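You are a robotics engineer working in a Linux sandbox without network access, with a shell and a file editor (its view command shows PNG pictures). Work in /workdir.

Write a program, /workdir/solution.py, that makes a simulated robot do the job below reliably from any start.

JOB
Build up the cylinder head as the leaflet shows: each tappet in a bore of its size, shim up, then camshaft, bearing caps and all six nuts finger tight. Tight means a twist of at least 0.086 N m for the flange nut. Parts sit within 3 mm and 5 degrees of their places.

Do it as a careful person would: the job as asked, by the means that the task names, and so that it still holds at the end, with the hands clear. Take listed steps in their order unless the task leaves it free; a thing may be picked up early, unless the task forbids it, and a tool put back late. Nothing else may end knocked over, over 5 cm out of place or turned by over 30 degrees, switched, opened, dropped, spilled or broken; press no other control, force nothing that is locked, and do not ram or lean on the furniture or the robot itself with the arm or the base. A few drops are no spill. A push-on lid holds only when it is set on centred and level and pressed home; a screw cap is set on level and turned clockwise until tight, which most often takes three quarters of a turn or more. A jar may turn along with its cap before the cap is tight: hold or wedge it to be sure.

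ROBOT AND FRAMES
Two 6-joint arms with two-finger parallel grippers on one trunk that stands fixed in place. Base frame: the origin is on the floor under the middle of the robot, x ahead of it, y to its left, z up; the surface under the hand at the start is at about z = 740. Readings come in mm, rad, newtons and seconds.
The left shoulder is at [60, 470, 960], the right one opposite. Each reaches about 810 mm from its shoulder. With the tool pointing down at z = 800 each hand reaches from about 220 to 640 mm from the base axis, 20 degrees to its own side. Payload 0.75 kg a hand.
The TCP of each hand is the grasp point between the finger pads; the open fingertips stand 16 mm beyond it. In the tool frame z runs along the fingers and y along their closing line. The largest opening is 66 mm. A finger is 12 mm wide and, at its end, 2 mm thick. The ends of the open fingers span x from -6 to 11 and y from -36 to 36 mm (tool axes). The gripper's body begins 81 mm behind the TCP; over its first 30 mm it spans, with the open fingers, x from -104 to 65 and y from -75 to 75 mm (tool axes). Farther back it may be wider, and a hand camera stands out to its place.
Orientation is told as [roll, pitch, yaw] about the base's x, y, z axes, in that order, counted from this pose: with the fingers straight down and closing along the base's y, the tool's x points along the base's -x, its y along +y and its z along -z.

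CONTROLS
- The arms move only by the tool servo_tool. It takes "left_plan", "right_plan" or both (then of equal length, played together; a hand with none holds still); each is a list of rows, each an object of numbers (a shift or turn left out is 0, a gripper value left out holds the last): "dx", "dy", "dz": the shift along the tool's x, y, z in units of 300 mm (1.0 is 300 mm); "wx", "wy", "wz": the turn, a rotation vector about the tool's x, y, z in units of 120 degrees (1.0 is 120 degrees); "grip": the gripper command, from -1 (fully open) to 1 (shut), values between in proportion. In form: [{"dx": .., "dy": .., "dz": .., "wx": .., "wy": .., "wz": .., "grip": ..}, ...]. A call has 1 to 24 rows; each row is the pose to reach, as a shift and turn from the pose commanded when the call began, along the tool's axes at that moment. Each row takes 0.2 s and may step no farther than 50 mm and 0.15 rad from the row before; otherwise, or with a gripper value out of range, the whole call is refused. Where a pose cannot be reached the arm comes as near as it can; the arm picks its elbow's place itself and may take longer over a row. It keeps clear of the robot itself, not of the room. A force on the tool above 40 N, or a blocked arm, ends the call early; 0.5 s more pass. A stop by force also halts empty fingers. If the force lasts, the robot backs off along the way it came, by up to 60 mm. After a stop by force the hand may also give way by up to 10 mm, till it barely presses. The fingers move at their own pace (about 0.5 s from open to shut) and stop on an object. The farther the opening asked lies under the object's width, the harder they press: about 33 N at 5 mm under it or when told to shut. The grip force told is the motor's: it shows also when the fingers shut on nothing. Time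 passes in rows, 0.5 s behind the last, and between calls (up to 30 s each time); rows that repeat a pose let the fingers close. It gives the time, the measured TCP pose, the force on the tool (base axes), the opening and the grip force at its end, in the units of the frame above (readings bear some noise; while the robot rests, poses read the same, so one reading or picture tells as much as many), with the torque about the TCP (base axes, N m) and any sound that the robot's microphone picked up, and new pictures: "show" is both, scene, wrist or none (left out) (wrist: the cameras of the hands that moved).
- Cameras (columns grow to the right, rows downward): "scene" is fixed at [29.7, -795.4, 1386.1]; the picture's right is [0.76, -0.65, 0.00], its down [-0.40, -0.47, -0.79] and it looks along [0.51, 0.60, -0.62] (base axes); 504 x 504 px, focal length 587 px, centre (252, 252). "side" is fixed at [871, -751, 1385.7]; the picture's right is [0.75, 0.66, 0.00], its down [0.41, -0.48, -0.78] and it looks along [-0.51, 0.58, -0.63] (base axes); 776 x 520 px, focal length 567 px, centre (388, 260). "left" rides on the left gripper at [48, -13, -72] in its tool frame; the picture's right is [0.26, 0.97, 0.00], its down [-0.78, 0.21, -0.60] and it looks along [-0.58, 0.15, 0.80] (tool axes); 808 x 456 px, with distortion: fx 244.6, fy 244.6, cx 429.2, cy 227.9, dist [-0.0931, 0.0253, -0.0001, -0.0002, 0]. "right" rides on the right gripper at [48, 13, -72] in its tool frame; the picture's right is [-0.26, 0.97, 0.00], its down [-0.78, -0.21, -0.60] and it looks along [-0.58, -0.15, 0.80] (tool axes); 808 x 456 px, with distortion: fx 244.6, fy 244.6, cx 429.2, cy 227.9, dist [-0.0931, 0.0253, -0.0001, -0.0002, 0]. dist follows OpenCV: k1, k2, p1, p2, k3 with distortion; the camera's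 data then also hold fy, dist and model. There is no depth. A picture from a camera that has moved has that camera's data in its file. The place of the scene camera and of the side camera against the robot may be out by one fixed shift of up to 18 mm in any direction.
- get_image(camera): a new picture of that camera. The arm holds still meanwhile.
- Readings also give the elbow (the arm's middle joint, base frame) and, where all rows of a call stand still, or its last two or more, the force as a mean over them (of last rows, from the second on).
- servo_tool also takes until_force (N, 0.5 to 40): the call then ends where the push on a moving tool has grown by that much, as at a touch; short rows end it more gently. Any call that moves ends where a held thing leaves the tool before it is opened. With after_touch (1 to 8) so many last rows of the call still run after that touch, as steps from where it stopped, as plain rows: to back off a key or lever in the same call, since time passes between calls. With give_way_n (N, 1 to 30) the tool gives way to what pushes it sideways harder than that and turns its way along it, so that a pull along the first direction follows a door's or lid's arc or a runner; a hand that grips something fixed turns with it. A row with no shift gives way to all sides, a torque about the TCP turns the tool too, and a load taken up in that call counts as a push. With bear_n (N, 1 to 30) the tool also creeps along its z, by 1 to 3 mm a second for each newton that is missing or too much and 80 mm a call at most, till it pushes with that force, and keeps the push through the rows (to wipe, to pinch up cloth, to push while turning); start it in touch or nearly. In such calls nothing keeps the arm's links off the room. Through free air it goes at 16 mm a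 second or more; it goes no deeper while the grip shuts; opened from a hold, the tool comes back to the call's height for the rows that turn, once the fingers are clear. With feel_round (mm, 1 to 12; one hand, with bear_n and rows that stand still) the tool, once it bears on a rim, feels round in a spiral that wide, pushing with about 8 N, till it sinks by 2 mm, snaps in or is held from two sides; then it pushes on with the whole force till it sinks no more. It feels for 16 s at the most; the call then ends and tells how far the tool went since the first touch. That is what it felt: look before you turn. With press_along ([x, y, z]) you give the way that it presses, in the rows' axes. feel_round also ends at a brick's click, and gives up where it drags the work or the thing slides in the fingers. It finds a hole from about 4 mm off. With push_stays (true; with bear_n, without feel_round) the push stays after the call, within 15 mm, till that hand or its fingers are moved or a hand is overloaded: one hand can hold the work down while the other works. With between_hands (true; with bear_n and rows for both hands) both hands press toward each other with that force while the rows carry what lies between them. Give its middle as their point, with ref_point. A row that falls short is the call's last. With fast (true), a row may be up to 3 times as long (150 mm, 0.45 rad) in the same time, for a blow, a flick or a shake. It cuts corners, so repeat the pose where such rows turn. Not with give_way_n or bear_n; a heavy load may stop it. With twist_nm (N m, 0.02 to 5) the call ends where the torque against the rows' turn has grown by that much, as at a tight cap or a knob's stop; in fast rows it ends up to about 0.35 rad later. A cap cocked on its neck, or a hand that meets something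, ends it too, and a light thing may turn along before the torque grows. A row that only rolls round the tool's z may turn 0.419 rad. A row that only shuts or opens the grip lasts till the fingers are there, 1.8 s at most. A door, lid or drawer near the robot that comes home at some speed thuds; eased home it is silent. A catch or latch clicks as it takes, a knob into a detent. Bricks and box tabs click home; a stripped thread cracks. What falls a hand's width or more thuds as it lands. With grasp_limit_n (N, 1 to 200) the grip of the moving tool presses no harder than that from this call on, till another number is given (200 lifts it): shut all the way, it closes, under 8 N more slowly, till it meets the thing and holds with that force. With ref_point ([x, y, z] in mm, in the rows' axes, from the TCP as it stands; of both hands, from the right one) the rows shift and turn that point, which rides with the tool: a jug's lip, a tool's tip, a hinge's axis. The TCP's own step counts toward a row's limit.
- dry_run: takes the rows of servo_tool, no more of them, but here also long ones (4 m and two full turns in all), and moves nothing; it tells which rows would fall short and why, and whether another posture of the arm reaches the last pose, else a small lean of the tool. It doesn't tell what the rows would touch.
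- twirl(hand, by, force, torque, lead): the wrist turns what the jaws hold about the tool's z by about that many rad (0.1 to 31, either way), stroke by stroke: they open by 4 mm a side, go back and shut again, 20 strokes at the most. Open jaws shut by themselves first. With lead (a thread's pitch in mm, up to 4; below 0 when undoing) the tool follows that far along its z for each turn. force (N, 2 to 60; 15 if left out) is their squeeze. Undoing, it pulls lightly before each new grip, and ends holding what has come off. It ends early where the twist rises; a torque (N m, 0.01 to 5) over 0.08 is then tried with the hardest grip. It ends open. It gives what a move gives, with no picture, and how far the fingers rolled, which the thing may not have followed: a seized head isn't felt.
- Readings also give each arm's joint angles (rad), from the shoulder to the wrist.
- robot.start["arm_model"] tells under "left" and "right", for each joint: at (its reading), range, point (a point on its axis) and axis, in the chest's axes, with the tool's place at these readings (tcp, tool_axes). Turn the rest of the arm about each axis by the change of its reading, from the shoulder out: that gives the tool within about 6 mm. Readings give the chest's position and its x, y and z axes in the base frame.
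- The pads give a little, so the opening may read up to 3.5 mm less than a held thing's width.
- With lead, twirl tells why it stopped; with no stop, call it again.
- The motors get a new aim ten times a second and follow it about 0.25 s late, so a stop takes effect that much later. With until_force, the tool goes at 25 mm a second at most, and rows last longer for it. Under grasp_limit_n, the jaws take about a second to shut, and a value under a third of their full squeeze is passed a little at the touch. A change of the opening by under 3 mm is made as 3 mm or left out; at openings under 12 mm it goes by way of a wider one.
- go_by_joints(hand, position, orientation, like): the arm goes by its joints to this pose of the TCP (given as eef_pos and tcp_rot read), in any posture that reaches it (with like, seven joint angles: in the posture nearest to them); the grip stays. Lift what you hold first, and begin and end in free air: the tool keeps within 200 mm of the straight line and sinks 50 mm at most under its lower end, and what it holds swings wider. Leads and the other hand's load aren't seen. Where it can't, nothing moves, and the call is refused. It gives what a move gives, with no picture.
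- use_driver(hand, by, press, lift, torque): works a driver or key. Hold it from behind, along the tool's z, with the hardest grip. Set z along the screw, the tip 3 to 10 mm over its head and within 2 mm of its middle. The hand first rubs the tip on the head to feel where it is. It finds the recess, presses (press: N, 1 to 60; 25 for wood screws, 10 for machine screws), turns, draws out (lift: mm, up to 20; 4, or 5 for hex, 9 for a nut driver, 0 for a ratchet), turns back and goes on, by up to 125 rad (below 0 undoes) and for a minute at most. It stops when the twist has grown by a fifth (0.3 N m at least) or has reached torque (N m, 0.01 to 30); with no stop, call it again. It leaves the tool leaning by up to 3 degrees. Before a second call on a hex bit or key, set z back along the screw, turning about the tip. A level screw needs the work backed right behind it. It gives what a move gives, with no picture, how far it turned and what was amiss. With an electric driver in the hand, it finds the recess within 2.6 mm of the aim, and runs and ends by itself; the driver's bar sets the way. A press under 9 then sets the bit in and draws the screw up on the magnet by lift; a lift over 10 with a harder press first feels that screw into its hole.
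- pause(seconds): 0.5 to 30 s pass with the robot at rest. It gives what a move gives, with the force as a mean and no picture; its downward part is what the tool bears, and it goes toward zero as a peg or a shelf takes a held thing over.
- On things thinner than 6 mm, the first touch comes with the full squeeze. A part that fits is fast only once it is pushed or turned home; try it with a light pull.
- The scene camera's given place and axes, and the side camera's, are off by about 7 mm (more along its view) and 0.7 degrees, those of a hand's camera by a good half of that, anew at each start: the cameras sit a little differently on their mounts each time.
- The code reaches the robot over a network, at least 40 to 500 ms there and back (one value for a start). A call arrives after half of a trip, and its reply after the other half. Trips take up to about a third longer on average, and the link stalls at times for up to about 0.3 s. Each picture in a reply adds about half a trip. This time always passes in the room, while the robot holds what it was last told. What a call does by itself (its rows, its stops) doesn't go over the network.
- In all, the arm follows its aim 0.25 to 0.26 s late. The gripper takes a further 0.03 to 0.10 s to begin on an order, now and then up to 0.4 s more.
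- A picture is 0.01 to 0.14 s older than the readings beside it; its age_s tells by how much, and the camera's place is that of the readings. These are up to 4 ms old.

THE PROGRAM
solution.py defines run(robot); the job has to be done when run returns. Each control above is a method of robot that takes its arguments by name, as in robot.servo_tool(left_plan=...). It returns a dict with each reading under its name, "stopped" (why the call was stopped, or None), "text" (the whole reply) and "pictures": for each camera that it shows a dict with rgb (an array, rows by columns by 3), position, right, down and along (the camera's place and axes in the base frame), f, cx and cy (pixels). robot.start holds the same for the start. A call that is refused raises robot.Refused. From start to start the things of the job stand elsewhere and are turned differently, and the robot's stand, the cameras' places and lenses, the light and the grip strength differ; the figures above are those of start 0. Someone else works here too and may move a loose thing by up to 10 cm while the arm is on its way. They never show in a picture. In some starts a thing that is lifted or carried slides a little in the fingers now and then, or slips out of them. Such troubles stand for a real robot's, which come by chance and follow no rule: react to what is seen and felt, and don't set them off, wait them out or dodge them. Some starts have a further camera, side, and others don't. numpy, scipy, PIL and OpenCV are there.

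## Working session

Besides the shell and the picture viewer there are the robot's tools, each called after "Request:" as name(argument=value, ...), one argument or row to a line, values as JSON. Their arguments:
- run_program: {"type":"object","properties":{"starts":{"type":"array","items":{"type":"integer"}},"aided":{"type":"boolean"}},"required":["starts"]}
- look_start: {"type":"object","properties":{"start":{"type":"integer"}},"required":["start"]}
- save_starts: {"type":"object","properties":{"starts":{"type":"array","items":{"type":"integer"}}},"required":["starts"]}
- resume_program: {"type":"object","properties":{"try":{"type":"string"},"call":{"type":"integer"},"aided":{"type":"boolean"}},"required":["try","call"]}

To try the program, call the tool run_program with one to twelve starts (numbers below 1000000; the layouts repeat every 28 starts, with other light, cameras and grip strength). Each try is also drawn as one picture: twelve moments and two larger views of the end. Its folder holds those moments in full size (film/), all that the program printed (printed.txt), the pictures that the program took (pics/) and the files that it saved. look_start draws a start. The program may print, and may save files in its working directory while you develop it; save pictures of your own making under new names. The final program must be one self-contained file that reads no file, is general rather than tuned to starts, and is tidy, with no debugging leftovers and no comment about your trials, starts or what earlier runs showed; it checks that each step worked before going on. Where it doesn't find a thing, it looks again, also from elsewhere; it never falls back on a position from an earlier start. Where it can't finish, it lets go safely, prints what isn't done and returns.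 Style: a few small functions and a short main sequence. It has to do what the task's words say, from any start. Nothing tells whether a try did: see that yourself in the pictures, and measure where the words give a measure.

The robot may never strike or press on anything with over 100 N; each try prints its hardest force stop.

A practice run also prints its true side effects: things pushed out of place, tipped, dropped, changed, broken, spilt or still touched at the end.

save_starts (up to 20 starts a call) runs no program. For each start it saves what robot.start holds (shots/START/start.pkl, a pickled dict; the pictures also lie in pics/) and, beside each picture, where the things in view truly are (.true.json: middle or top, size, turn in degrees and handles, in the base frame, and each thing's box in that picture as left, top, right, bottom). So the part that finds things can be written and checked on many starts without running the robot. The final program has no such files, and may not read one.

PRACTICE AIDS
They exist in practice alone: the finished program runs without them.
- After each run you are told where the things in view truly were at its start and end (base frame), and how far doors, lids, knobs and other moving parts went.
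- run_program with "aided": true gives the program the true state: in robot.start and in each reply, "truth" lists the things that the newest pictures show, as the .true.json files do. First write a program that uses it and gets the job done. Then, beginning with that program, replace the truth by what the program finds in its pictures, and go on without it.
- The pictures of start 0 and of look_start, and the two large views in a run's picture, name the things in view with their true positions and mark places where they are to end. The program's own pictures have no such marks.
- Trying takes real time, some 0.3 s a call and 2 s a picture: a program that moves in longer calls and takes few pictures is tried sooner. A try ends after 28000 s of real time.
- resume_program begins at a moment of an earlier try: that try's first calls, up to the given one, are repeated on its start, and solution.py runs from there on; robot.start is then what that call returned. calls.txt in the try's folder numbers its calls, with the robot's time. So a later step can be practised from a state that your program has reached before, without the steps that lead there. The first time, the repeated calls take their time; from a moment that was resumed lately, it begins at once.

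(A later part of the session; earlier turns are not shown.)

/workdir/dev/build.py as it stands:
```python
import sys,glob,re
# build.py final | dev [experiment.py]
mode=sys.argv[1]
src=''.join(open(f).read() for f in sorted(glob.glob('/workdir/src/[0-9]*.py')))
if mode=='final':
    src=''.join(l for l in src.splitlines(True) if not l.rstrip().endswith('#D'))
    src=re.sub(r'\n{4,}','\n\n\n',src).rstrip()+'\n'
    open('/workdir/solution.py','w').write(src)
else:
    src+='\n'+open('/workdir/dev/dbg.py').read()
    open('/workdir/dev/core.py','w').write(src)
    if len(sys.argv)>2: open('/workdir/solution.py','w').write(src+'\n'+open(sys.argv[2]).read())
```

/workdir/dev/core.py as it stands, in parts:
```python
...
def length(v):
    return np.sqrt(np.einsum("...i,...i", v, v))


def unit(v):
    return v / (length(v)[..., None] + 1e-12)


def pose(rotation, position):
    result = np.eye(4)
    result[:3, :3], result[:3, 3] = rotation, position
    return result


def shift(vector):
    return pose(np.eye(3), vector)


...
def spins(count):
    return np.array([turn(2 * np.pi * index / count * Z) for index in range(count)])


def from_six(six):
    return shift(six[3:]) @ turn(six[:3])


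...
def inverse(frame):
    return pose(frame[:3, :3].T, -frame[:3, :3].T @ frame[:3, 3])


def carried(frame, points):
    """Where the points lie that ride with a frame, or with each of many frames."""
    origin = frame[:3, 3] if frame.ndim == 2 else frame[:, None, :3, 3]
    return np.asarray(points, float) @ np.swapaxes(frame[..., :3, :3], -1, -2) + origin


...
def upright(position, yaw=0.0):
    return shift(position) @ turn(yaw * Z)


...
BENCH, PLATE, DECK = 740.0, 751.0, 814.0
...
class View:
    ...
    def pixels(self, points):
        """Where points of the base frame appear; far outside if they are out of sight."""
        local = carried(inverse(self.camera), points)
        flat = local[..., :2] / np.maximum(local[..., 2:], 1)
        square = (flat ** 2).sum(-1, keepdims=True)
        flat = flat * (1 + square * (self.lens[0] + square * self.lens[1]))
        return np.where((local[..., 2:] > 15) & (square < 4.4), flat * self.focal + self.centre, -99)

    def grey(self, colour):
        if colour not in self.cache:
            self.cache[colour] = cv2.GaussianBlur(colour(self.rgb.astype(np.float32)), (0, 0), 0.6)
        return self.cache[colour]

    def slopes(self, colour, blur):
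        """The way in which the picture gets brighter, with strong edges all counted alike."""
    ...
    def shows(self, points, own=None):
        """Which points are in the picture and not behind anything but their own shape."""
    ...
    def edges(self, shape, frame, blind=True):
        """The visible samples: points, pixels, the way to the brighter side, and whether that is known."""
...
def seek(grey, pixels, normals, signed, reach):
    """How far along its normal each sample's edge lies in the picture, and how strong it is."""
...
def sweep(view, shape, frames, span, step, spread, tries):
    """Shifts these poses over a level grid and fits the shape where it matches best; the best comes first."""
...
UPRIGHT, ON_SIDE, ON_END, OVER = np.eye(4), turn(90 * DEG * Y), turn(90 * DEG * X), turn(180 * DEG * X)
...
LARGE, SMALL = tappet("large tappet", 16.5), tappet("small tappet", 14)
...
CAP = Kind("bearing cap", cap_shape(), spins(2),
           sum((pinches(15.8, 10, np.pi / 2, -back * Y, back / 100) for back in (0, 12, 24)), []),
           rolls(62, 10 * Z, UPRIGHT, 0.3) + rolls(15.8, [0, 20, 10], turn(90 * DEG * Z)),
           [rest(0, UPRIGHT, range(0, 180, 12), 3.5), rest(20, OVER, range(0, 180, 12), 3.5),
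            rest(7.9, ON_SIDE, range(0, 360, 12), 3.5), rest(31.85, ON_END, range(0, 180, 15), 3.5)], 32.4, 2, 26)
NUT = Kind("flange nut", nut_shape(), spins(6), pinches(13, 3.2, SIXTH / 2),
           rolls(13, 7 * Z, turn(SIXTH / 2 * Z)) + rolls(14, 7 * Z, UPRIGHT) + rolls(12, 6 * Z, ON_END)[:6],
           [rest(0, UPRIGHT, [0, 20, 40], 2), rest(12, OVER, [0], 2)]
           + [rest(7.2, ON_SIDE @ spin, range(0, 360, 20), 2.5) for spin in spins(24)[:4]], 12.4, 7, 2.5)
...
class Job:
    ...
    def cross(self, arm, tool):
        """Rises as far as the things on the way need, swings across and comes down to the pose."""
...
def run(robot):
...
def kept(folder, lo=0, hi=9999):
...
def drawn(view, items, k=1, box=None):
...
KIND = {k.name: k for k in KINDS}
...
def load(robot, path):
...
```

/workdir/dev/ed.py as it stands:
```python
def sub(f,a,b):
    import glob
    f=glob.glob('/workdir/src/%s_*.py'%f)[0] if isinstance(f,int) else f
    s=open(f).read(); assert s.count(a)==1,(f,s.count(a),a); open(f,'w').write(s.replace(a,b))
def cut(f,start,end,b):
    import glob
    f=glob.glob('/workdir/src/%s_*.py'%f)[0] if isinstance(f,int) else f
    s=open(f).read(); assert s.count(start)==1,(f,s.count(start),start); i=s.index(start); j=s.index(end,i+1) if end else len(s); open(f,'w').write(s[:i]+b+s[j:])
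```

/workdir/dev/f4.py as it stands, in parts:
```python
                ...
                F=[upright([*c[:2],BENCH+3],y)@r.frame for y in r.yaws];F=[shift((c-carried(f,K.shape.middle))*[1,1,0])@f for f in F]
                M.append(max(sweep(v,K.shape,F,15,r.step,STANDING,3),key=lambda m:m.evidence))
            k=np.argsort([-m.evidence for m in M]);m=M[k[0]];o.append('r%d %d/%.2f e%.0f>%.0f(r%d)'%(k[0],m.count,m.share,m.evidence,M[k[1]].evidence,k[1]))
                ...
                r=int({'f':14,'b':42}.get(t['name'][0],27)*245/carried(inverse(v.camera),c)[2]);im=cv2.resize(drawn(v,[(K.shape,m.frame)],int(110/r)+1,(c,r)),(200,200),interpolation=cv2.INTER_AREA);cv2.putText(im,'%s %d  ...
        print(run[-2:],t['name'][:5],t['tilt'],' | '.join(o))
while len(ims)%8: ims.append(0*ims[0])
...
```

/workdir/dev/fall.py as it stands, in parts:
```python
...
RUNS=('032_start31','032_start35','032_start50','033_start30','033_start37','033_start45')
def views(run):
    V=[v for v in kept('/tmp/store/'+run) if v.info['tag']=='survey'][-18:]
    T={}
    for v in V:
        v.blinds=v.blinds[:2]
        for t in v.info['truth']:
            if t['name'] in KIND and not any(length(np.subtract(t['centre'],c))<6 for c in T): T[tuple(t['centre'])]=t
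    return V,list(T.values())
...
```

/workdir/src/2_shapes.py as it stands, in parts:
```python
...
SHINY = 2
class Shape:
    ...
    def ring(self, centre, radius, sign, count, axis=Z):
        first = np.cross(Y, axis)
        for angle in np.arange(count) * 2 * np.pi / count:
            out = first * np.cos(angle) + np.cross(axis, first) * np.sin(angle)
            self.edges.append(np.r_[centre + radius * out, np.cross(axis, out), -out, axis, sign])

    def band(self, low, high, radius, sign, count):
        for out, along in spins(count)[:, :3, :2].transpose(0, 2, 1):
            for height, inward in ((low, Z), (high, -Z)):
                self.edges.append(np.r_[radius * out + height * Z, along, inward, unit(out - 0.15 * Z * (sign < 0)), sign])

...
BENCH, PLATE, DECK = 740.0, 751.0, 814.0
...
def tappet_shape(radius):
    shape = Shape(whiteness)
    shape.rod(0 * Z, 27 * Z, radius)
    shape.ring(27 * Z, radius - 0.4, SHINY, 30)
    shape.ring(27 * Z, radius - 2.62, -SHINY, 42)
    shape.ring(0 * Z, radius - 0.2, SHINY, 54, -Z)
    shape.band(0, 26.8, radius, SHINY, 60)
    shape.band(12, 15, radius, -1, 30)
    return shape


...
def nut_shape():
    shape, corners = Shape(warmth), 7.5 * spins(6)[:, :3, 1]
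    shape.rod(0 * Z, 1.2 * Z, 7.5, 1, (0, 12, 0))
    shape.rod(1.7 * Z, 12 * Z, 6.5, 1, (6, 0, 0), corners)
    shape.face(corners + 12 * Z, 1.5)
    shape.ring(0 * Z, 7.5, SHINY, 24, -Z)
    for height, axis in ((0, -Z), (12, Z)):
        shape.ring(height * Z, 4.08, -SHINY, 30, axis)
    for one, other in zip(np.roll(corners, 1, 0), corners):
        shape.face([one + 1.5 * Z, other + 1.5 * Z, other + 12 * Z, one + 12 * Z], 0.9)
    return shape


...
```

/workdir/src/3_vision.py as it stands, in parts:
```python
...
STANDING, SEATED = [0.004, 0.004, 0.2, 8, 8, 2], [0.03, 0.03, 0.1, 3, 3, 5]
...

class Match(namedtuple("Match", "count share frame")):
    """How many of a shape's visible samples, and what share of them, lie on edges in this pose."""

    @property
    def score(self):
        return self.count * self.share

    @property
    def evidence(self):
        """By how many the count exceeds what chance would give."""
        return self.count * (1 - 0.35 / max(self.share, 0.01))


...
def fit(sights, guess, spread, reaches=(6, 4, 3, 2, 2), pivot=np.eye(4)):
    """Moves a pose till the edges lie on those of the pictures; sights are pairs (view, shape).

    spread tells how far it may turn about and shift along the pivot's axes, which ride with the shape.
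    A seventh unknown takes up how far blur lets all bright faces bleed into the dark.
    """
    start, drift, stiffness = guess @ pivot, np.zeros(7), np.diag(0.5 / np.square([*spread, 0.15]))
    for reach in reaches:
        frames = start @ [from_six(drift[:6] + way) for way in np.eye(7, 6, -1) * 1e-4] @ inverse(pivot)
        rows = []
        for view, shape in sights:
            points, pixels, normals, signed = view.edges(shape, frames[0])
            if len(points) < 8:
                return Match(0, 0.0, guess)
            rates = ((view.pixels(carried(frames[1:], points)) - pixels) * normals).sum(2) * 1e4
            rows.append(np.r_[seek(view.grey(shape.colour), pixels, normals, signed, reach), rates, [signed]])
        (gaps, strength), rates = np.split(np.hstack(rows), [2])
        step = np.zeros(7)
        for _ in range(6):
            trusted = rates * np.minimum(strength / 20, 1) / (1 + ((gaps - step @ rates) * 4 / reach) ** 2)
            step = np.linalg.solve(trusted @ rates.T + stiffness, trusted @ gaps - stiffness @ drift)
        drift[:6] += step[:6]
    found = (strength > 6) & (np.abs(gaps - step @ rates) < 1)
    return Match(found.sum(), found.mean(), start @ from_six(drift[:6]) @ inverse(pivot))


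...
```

View /workdir/tmp/z.png

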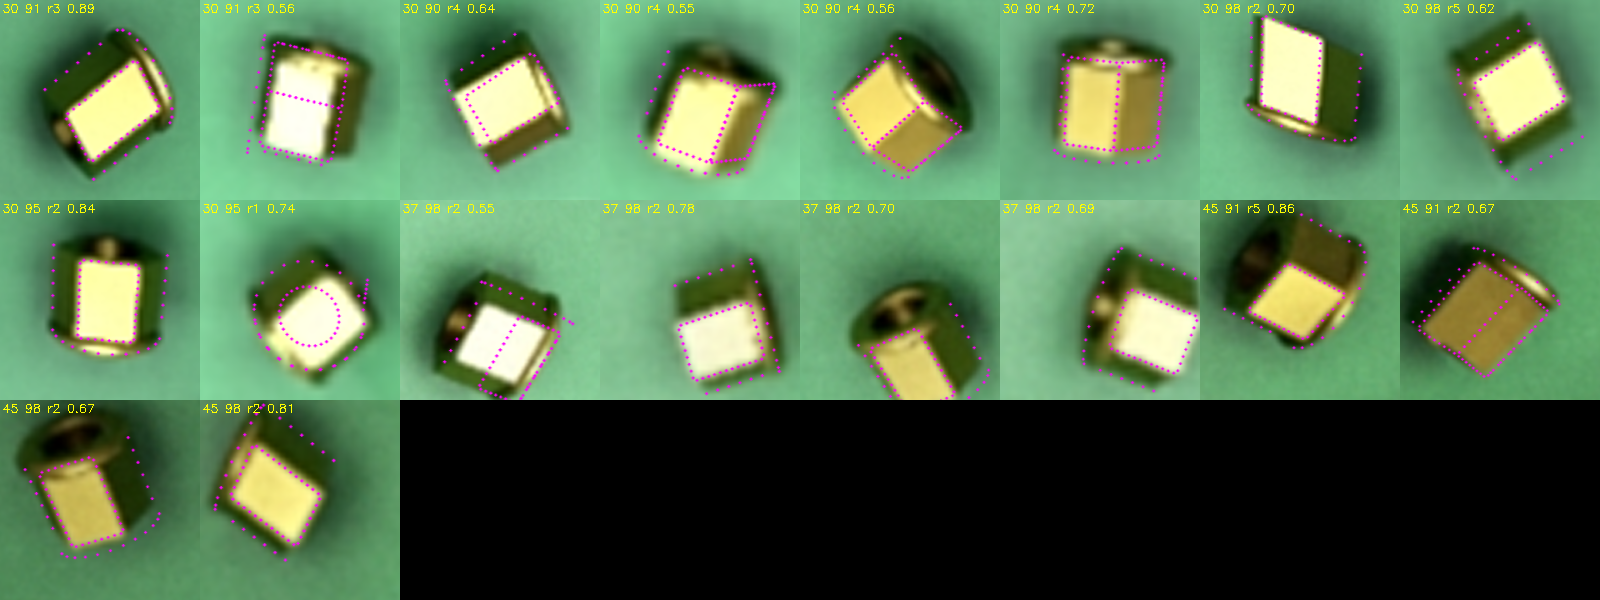

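```bash
cd /workdir && cat > tmp/e.py <<'E'
from ed import *
sub(2,'''    shape.ring(0 * Z, 7.5, SHINY, 24, -Z)
''','''    shape.ring(0 * Z, 7.5, SHINY, 24, -Z)
    shape.band(0, 1.1, 7.6, SHINY, 42)
''')
sub(2,"one + 12 * Z], 0.9)","one + 12 * Z], 1.1)")
sub('/workdir/dev/f4.py',"r.step,STANDING,3)","r.step,STANDING if r is K.rests[0] else [.1,.1,.2,8,8,2],3)")
sub('/workdir/dev/f4.py',"        print(run[-2:]","        if t['tilt']>5 or any(x[1]!='0' for x in o): print(run[-2:]")
E
dev/py ../tmp/e.py && python3 dev/build.py dev && dev/py f4.py nut && cp tmp/z.png tmp/a.png && dev/py f4.py cap && cp tmp/z.png tmp/b.png && dev/py f4.py tappet && python3 -c "
import cv2,numpy as np
cv2.imwrite('tmp/z.png',cv2.resize(np.vstack([cv2.imread('tmp/%s.png'%n) for n in 'abz']),None,fx=.8,fy=.8,interpolation=cv2.INTER_AREA))"
```

```text
31 flang 0 r0 78/0.93 e49>40(r1) | r1 68/0.92 e42>40(r0) | r0 68/0.81 e39>33(r1)
31 flang 0 r0 80/0.95 e51>42(r1) | r0 79/0.94 e50>45(r1) | r1 72/0.92 e45>38(r0)
35 flang 0 r0 71/0.85 e42>40(r1) | r1 63/0.81 e36>36(r0) | r0 60/0.71 e31>20(r1)
35 flang 0 r0 74/0.88 e45>40(r1) | r0 63/0.75 e34>29(r1) | r1 60/0.77 e33>30(r0)
35 flang 0 r0 78/0.93 e49>35(r1) | r1 66/0.85 e39>37(r0) | r1 67/0.86 e40>32(r0)
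35 flang 0 r0 82/0.98 e53>46(r1) | r0 67/0.80 e38>37(r1) | r1 57/0.73 e30>27(r0)
50 flang 0 r0 79/0.94 e50>47(r1) | r1 76/0.97 e49>40(r0) | r0 79/0.94 e50>48(r1)
50 flang 0 r0 82/0.98 e53>42(r1) | r0 79/0.94 e50>44(r1) | r1 78/1.00 e51>47(r0)
50 flang 0 r1 72/0.92 e45>40(r0) | r0 58/0.69 e29>24(r1) | r0 77/0.92 e48>32(r1)
30 flang 91 r3 69/0.88 e42>41(r4) | r4 64/0.57 e25>23(r5) | r4 56/0.50 e17>16(r3)
30 flang 90 r3 49/0.63 e22>20(r4) | r4 61/0.54 e22>20(r2) | r4 61/0.54 e22>16(r1)
30 flang 90 r5 68/0.62 e30>30(r4) | r4 73/0.66 e35>32(r3) | r4 68/0.61 e29>27(r2)
30 flang 0 r0 81/0.96 e52>42(r1) | r1 74/0.95 e47>38(r0) | r1 62/0.82 e35>34(r0)
30 flang 98 r4 77/0.69 e38>31(r3) | r2 39/0.50 e12>8(r4) | r1 53/0.68 e26>26(r2)
30 flang 95 r2 59/0.76 e32>27(r5) | r1 60/0.77 e33>23(r0) | r4 63/0.56 e24>21(r1)
37 flang 98 r5 49/0.63 e22>14(r3) | r3 53/0.68 e26>17(r2) | r2 51/0.65 e24>22(r3)
37 flang 0 r0 76/0.94 e48>41(r1) | r0 81/0.96 e52>44(r1) | r1 70/0.92 e43>38(r0)
37 flang 98 r2 51/0.67 e24>23(r3) | r2 48/0.63 e21>21(r3) | r5 54/0.69 e27>23(r3)
37 flang 0 r0 84/1.00 e55>46(r1) | r1 60/0.80 e34>34(r0) | r1 65/0.83 e38>30(r0)
37 flang 0 r1 73/0.95 e46>46(r0) | r0 76/0.90 e47>42(r1) | r1 75/0.96 e48>44(r0)
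45 flang 91 r2 60/0.77 e33>32(r5) | r2 79/0.71 e40>27(r3) | r2 72/0.64 e33>10(r4)
45 flang 98 r2 50/0.66 e23>20(r3) | r2 47/0.60 e20>18(r4) | r2 43/0.57 e16>14(r4)
45 flang 0 r0 83/0.99 e54>38(r1) | r0 82/0.98 e53>49(r1) | r1 78/1.00 e51>49(r0)
45 flang 0 r1 64/0.82 e37>37(r0) | r1 78/1.00 e51>43(r0) | r0 84/1.00 e55>51(r1)
50 beari 90 r2 70/1.00 e46>9(r3) | r2 70/1.00 e46>7(r0) | r2 70/1.00 e46>22(r3)
50 beari 180 r1 96/1.00 e62>44(r0) | r1 88/0.92 e54>44(r0) | r1 91/0.95 e57>48(r0)
30 beari 170 r3 30/0.56 e11>7(r2) | r1 64/0.67 e30>21(r0)
30 beari 171 r1 96/1.00 e62>30(r0) | r3 49/0.91 e30>24(r2) | r1 66/0.69 e32>25(r0)
37 beari 90 r3 54/1.00 e35>8(r2)
37 beari 169 r1 96/1.00 e62>10(r2) | r0 53/0.58 e21>14(r2) | r0 75/0.82 e43>34(r3)
45 beari 90 r3 54/1.00 e35>-5(r0) | r3 43/1.00 e28>-0(r2) | r3 54/1.00 e35>-0(r2)
31 large 90 r1 32/0.62 e14>-9(r2) | r1 52/0.98 e33>-1(r2) | r1 48/0.92 e30>-1(r2)
31 small 90 r1 42/0.75 e22>-1(r2) | r1 46/0.88 e28>11(r2)
31 large 180 r2 62/0.87 e37>-8(r1)
31 small 90 r1 44/0.80 e25>6(r2)
35 large 90 r1 51/0.98 e33>-13(r2) | r1 50/0.93 e31>-9(r0) | r1 53/0.98 e34>11(r2)
35 small 90 r1 50/0.94 e31>-3(r2) | r1 51/0.91 e31>8(r2) | r1 42/0.76 e23>1(r2)
35 small 90 r1 35/0.64 e16>-7(r2) | r1 42/0.75 e22>8(r2)
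50 large 90 r1 45/0.85 e26>2(r2) | r1 52/0.93 e32>7(r2) | r1 50/0.89 e30>2(r2)
50 large 180 r2 69/0.82 e40>-7(r1)
30 small 90 r1 36/0.67 e17>-11(r0) | r1 53/0.95 e33>18(r2) | r1 49/0.91 e30>18(r2)
30 large 90 r1 43/0.83 e25>-8(r2) | r1 49/0.88 e29>2(r2) | r1 44/0.81 e25>-2(r2)
30 small 90 r1 44/0.79 e24>-8(r2) | r1 53/0.95 e33>10(r2)
37 large 90 r1 38/0.83 e22>-11(r2) | r1 51/0.94 e32>10(r2)
37 small 90 r1 52/0.96 e33>2(r2)
37 small 90 r1 49/0.94 e31>4(r2)
45 large 90 r1 52/1.00 e34>-7(r0) | r1 52/0.96 e33>-6(r2) | r1 40/0.95 e25>5(r2)
45 small 90 r1 39/0.75 e21>-11(r2) | r1 40/0.74 e21>17(r2) | r1 56/1.00 e36>16(r2)
45 small 90 r1 38/0.70 e19>-1(r2) | r1 51/0.94 e32>1(r2) | r1 51/0.94 e32>5(r2)
```

View /workdir/tmp/z.png

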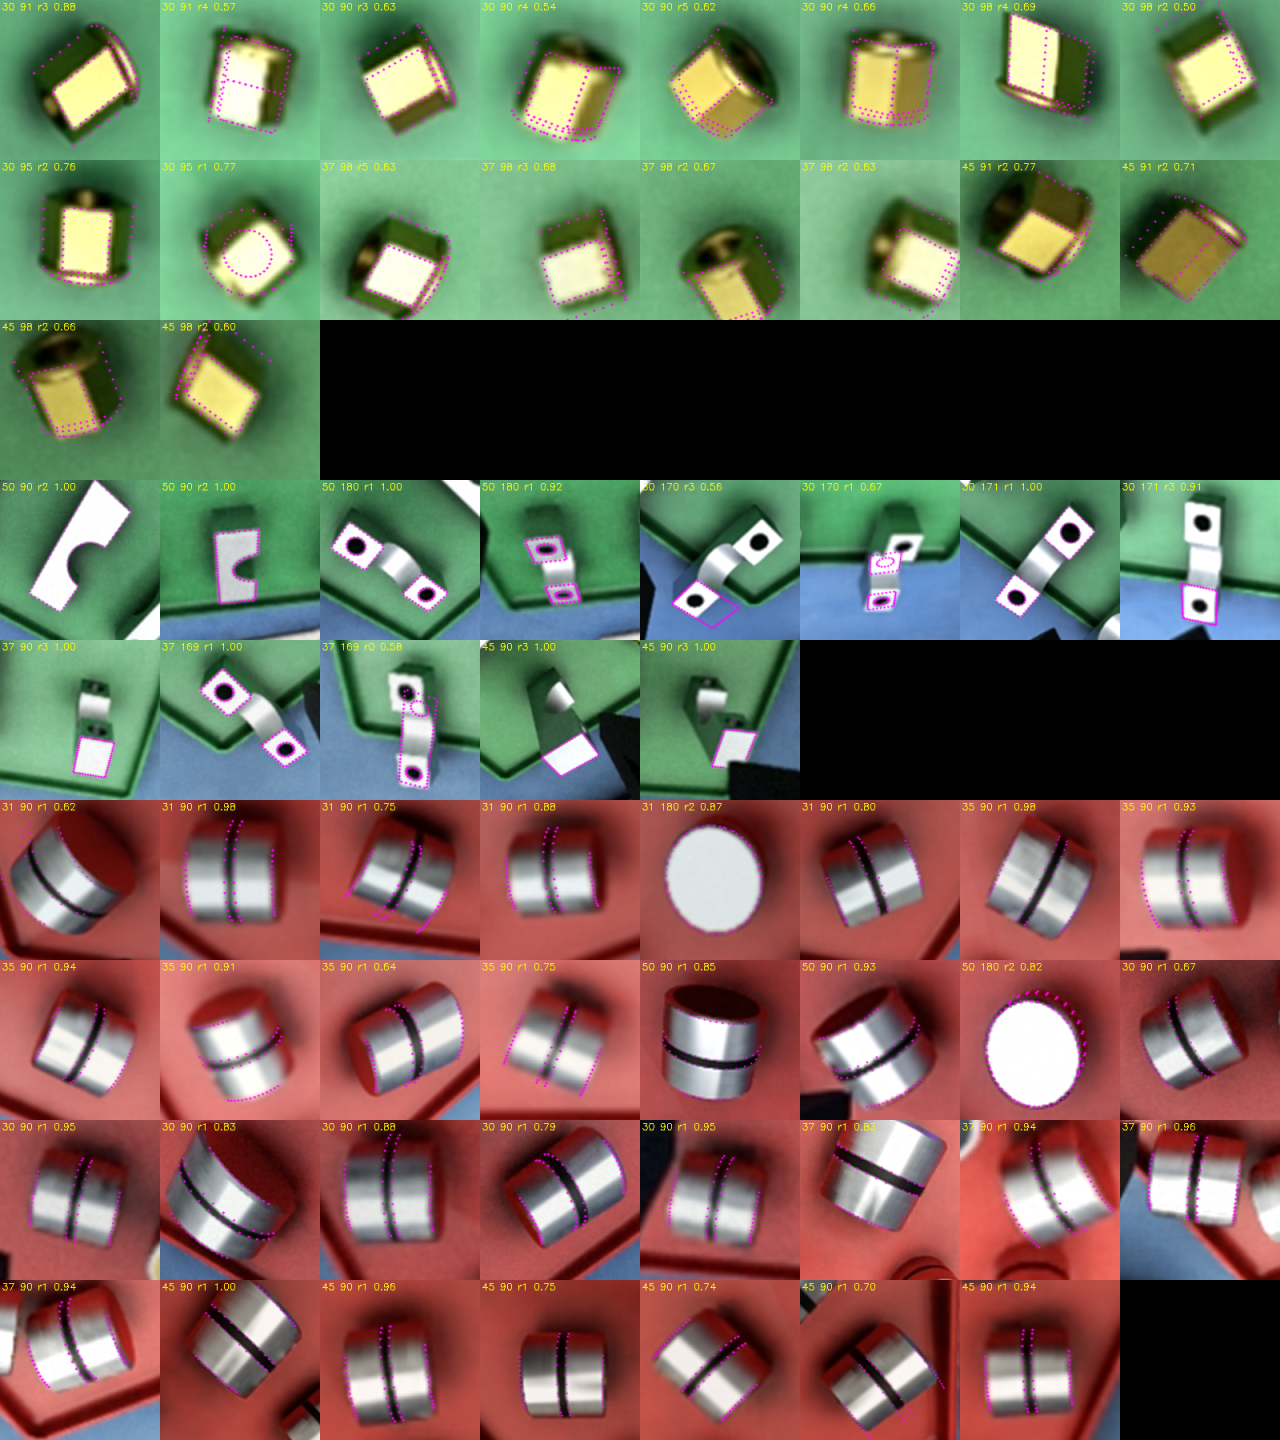

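```bash
cd /workdir && cat > tmp/a.py <<'E'
from fall import *
R=[]
for run in RUNS:
    V,T=views(run)
    for t in T:
        if 'tappet' not in t['name'] or t['tilt']!=90: continue
        K=KIND[t['name']];c=np.array(t['centre']);rad=K.shape.high[0]
        for v in V:
            if not(v.shows(c+12*np.r_[np.eye(3),-np.eye(3)]).all() and length(v.camera[:3,3]-c)<200): continue
            r=K.rests[1];F=[upright([*c[:2],BENCH+3],y)@r.frame for y in r.yaws];F=[shift((c-carried(f,K.shape.middle))*[1,1,0])@f for f in F]
            m=sweep(v,K.shape,F,15,3,[.01,.01,.2,8,8,.5],3)[0];f=m.frame
            sh=np.array([60,470.,0]);
            if f[:3,2]@(c-sh)<0: f=f@shift(27*Z)@OVER
            P,px,n,sg=v.edges(K.shape,f);g,s=seek(v.grey(K.shape.colour),px,n,sg,4)
            rate=((v.pixels(carried(f,P+.1*Z))-px)*n).sum(1)*10;o=[]
            for z in (0,12,15,26.8):
                k=(abs(P[:,2]-z)<.1)&(s>25);o.append(z+np.median(g[k]/rate[k]))
            R.append(np.array(o)-(o[1]+o[2])/2)
R=np.array(R);print(len(R),np.nanmedian(R,0),np.nanstd(R,0))
E
dev/py ../tmp/a.py 2>&1 | tail -3
cat > dev/f5.py <<'E'
from fall import *
import pickle
def scores(v,S,m):
    P,px,n,sg=v.edges(S,m.frame)
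    if len(P)<8: return [-99]*6
    g,s=seek(v.grey(S.colour),px,n,sg,2);g=g-np.clip(np.median(g[s>6]) if (s>6).any() else 0,-.7,.7)
    w=s/(s+25);r=(cv2.remap(v.slopes(S.colour,1),px[None].astype(np.float32),None,cv2.INTER_LINEAR)[0]*n).sum(1);rp=np.maximum(r,0)
    return [m.evidence,m.share,(w*(abs(g)<1)).mean(),(w*np.exp(-g*g/.5)).mean(),(rp**2).mean(),(rp**4).mean()]
D=[]
for run in RUNS:
    V,T=views(run)
    for t in T:
        if 'nut' not in t['name']: continue
        K=NUT;c=np.array(t['centre']);S=[v for v in V if v.shows(c+12*np.r_[np.eye(3),-np.eye(3)]).all() and length(v.camera[:3,3]-c)<330];A=[]
        for v in S:
            M=[]
            for r in K.rests:
                F=[upright([*c[:2],BENCH+3],y)@r.frame for y in r.yaws];F=[shift((c-carried(f,K.shape.middle))*[1,1,0])@f for f in F]
                sp=STANDING if len(F)<4 else [.1,.1,.2,8,8,2]
                for G in np.array_split(np.array(F),1 if len(F)<4 else 4): M+=sweep(v,K.shape,list(G),15,r.step,sp,1)
            A.append((length(v.camera[:3,3]-c),np.array([m.frame[:3,2] for m in M]),np.array([scores(v,K.shape,m) for m in M])))
        D.append((run,t,A))
pickle.dump(D,open('/tmp/store/f5.pkl','wb'))
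E
time dev/py f5.py; cat > tmp/a.py <<'E'
from core import *
import pickle
R={}
for run,t,A in pickle.load(open('/tmp/store/f5.pkl','rb')):
    ax=Z
    if t['tilt']>5:
        C=spins(36)[:,:3,0];tot=[sum(np.where(a@c>.94,s[:,3],0).max() for d,a,s in A) for c in C];ax=C[np.argmax(tot)];print(run,t['yaw'],np.argmax(tot)*10,end='; ')
    for d,a,s in A:
        ok=a@ax>.9
        R.setdefault((t['tilt']>5,d<200),[]).append(np.r_[ok[s.argmax(0)],s[ok].max(0) if ok.any() else 0*s[0],s[~ok].max(0)])
print()
for k in sorted(R): print(k,len(R[k]),np.mean(R[k],0).reshape(3,-1))
E
dev/py ../tmp/a.py
```

```text
numpy/_core/_methods.py:144: RuntimeWarning: invalid value encountered in scalar divide
  ret = ret.dtype.type(ret / rcount)
33 [-13.26  -1.31   1.31  13.27] [0.65 0.08 0.08 0.36]
033_start30 -95.0 0; 033_start30 -99.0 170; 033_start30 -96.0 170; 033_start30 -161.0 100; 033_start30 130.0 120; 033_start37 -167.0 280; 033_start37 -27.0 50; 033_start45 -153.0 280; 033_start45 -21.0 230; 
(False, np.False_) 125 [[ 0.92  0.85  0.73  0.86  0.02  0.02]
 [42.43  0.86  0.47  0.35  0.33  0.13]
 [32.09  0.76  0.43  0.3   0.37  0.16]]
(False, np.True_) 74 [[ 0.92  0.66  0.55  0.99  0.04  0.04]
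 [47.45  0.92  0.5   0.43  0.43  0.21]
 [40.06  0.88  0.5   0.36  0.47  0.24]]
(True, np.False_) 46 [[ 0.48  0.48  0.46  0.54  0.46  0.43]
 [27.26  0.66  0.35  0.29  0.32  0.14]
 [27.86  0.66  0.35  0.29  0.32  0.14]]
(True, np.True_) 26 [[ 0.69  0.73  0.81  0.69  0.65  0.62]
 [31.14  0.72  0.37  0.32  0.32  0.15]
 [24.81  0.64  0.34  0.28  0.31  0.14]]
real	1m46.860s
user	1m46.629s
sys	0m0.408s
```

```bash
cd /workdir && cat > tmp/e.py <<'E'
from ed import *
sub(2,"shape.band(0, 26.8, radius, SHINY, 60)","shape.band(0.3, 26.7, radius, SHINY, 72)")
sub(3,'''class Match(namedtuple("Match", "count share frame")):
    """How many of a shape's visible samples, and what share of them, lie on edges in this pose."""
''','''class Match(namedtuple("Match", "count share frame grade")):
    """How many of a shape's visible samples, and what share of them, lie on edges in this pose.

    The grade also weighs how strong these edges are and how exactly they are met.
    """
''')
sub(3,"return Match(0, 0.0, guess)","return Match(0, 0.0, guess, -np.inf)")
sub(3,'''    found = (strength > 6) & (np.abs(gaps - step @ rates) < 1)
    return Match(found.sum(), found.mean(), start @ from_six(drift[:6]) @ inverse(pivot))
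''','''    gaps = gaps - step @ rates
    found, grades = (strength > 6) & (np.abs(gaps) < 1), strength / (strength + 25) * np.exp(-2 * gaps ** 2)
    return Match(found.sum(), found.mean(), start @ from_six(drift[:6]) @ inverse(pivot), (grades - 0.2).sum())
''')
E
dev/py ../tmp/e.py && python3 dev/build.py dev && cat > dev/f6.py <<'E'
from fall import *
import sys,time
FALLEN=[.1,.1,.2,8,8,4]
ims=[]
for run in sys.argv[1:]:
    V=[v for v in kept('/tmp/store/'+run) if v.info['tag']=='survey'];V=V[:3]+V[-18:][::3]
    for v in V:
        d=v.info;v.blinds=v.blinds[:2];o=''
        for K in (LARGE,CAP,NUT):
            t0=time.time();M=[]
            for i,r in enumerate(K.rests):
                for level in (BENCH+4,DECK):
                    if level==DECK and length(d['more']['centre']-d['head'][:2,3])>250: continue
                    F=[upright([*d['more']['centre'],level],y)@r.frame for y in r.yaws]
                    M+=[(m,i,level) for m in sweep(v,K.shape,F,150,r.step,FALLEN,6) if m.count>35]
            T=np.array([t['centre'] for t in d['truth'] if t['name'][-4:]==K.name[-4:]]+[[0,0,0]]);eye=v.camera[:3,3];tp={};fp=[]
            for m,i,level in sorted(M,key=lambda x:-x[0].grade):
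                c=carried(m.frame,K.shape.middle);off=length(np.cross(T-eye,unit(c-eye)))
                if off.min()<(20 if K is not CAP else 40): tp.setdefault(off.argmin(),(m,i))
                else: fp.append((m,i,c))
            o+=' | %s %.0fs T '%(K.name[0],time.time()-t0)+' '.join('r%d:%.2f/%.0f'%(i,m.share,m.grade) for m,i in tp.values() if i)+' F '+' '.join('r%d:%.2f/%.0f'%(i,m.share,m.grade) for m,i,c in fp[:1])
            for m,i,c in fp[:1]:
                if m.grade>5: im=drawn(v,[(K.shape,m.frame)],2,(c,40));cv2.putText(im,'%s r%d %.2f %.0f'%(K.name[0],i,m.share,m.grade),(2,12),0,.4,(0,255,255));ims.append(im)
        print(run[-2:],d['call'],o,flush=True)
while len(ims)%9: ims.append(0*ims[0])
cv2.imwrite('/workdir/tmp/f6_%s.png'%run[-2:],np.vstack([np.hstack(ims[i:i+9]) for i in range(0,len(ims),9)]))
E
(dev/py f6.py 033_start30 > tmp/a.txt &  dev/py f6.py 033_start37 > tmp/b.txt; wait); cat tmp/a.txt tmp/b.txt; python3 -c "
import cv2,numpy as np
cv2.imwrite('tmp/z.png',np.vstack([cv2.imread('tmp/f6_%s.png'%n) for n in (30,37)]))"
```

```text
30 38  | l 2s T r2:0.68/8 r2:0.80/8 F  | b 3s T  F r2:0.57/5 | f 7s T  F r1:0.58/2
30 41  | l 3s T  F r0:0.49/7 | b 6s T  F r2:0.80/18 | f 14s T  F r2:0.64/8
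30 43  | l 1s T  F  | b 3s T  F r1:0.42/2 | f 6s T r1:0.99/17 r1:1.00/17 r1:0.97/15 r1:0.88/13 r1:0.91/12 F 
30 239  | l 1s T r1:0.93/14 r1:0.76/8 r1:0.73/8 r2:0.57/5 F  | b 3s T  F r3:0.81/7 | f 7s T  F r1:0.62/2
30 249  | l 2s T r1:0.83/10 r1:0.77/10 r1:0.76/9 F  | b 3s T  F r3:1.00/19 | f 7s T  F r1:0.57/1
30 256  | l 1s T  F  | b 3s T r1:1.00/37 r3:0.98/18 F r1:0.45/6 | f 5s T r4:0.74/11 r4:0.51/5 r2:0.53/5 F r3:0.53/7
30 262  | l 2s T  F  | b 3s T r1:0.95/39 F  | f 7s T  F r3:0.56/5
30 268  | l 1s T  F r1:0.62/5 | b 3s T r1:0.95/33 F  | f 8s T r4:0.73/14 r1:0.79/11 r5:0.58/6 r2:0.62/6 r1:0.78/5 r1:0.67/5 F r1:0.68/4
30 274  | l 2s T  F  | b 4s T r1:0.92/35 F r3:0.67/6 | f 7s T r2:0.79/18 r5:0.76/11 r5:0.71/9 r4:0.70/9 r4:0.55/3 F 
37 38  | l 1s T r2:0.80/11 F  | b 3s T  F r3:0.67/4 | f 7s T  F r2:0.47/4
37 40  | l 1s T r2:0.87/26 r2:0.91/16 r2:0.76/10 F  | b 3s T  F r2:0.51/5 | f 6s T  F r1:0.55/4
37 43  | l 3s T  F r1:0.58/6 | b 7s T  F r2:0.65/11 | f 12s T  F r5:0.58/3
37 233  | l 1s T r1:0.93/18 r1:0.84/10 F  | b 3s T  F r3:0.83/9 | f 6s T  F r1:0.60/6
37 239  | l 2s T r1:0.98/16 F  | b 3s T  F r2:0.72/10 | f 7s T  F r1:0.59/4
37 246  | l 2s T  F  | b 3s T r3:0.96/19 F r1:0.46/4 | f 7s T r1:0.96/14 r3:0.63/4 r2:0.65/0 F r3:0.62/2
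37 252  | l 2s T  F  | b 3s T r1:0.55/10 F r3:0.67/8 | f 7s T r2:0.57/3 F r4:0.49/2
37 258  | l 1s T  F  | b 3s T r3:1.00/21 F r3:0.83/10 | f 7s T r5:0.78/14 r2:0.77/10 r1:0.96/9 F r1:0.68/-1
37 269  | l 1s T  F  | b 3s T r1:0.94/29 r1:0.46/3 F r3:0.67/5 | f 8s T r1:0.95/20 r2:0.81/11 F 
```

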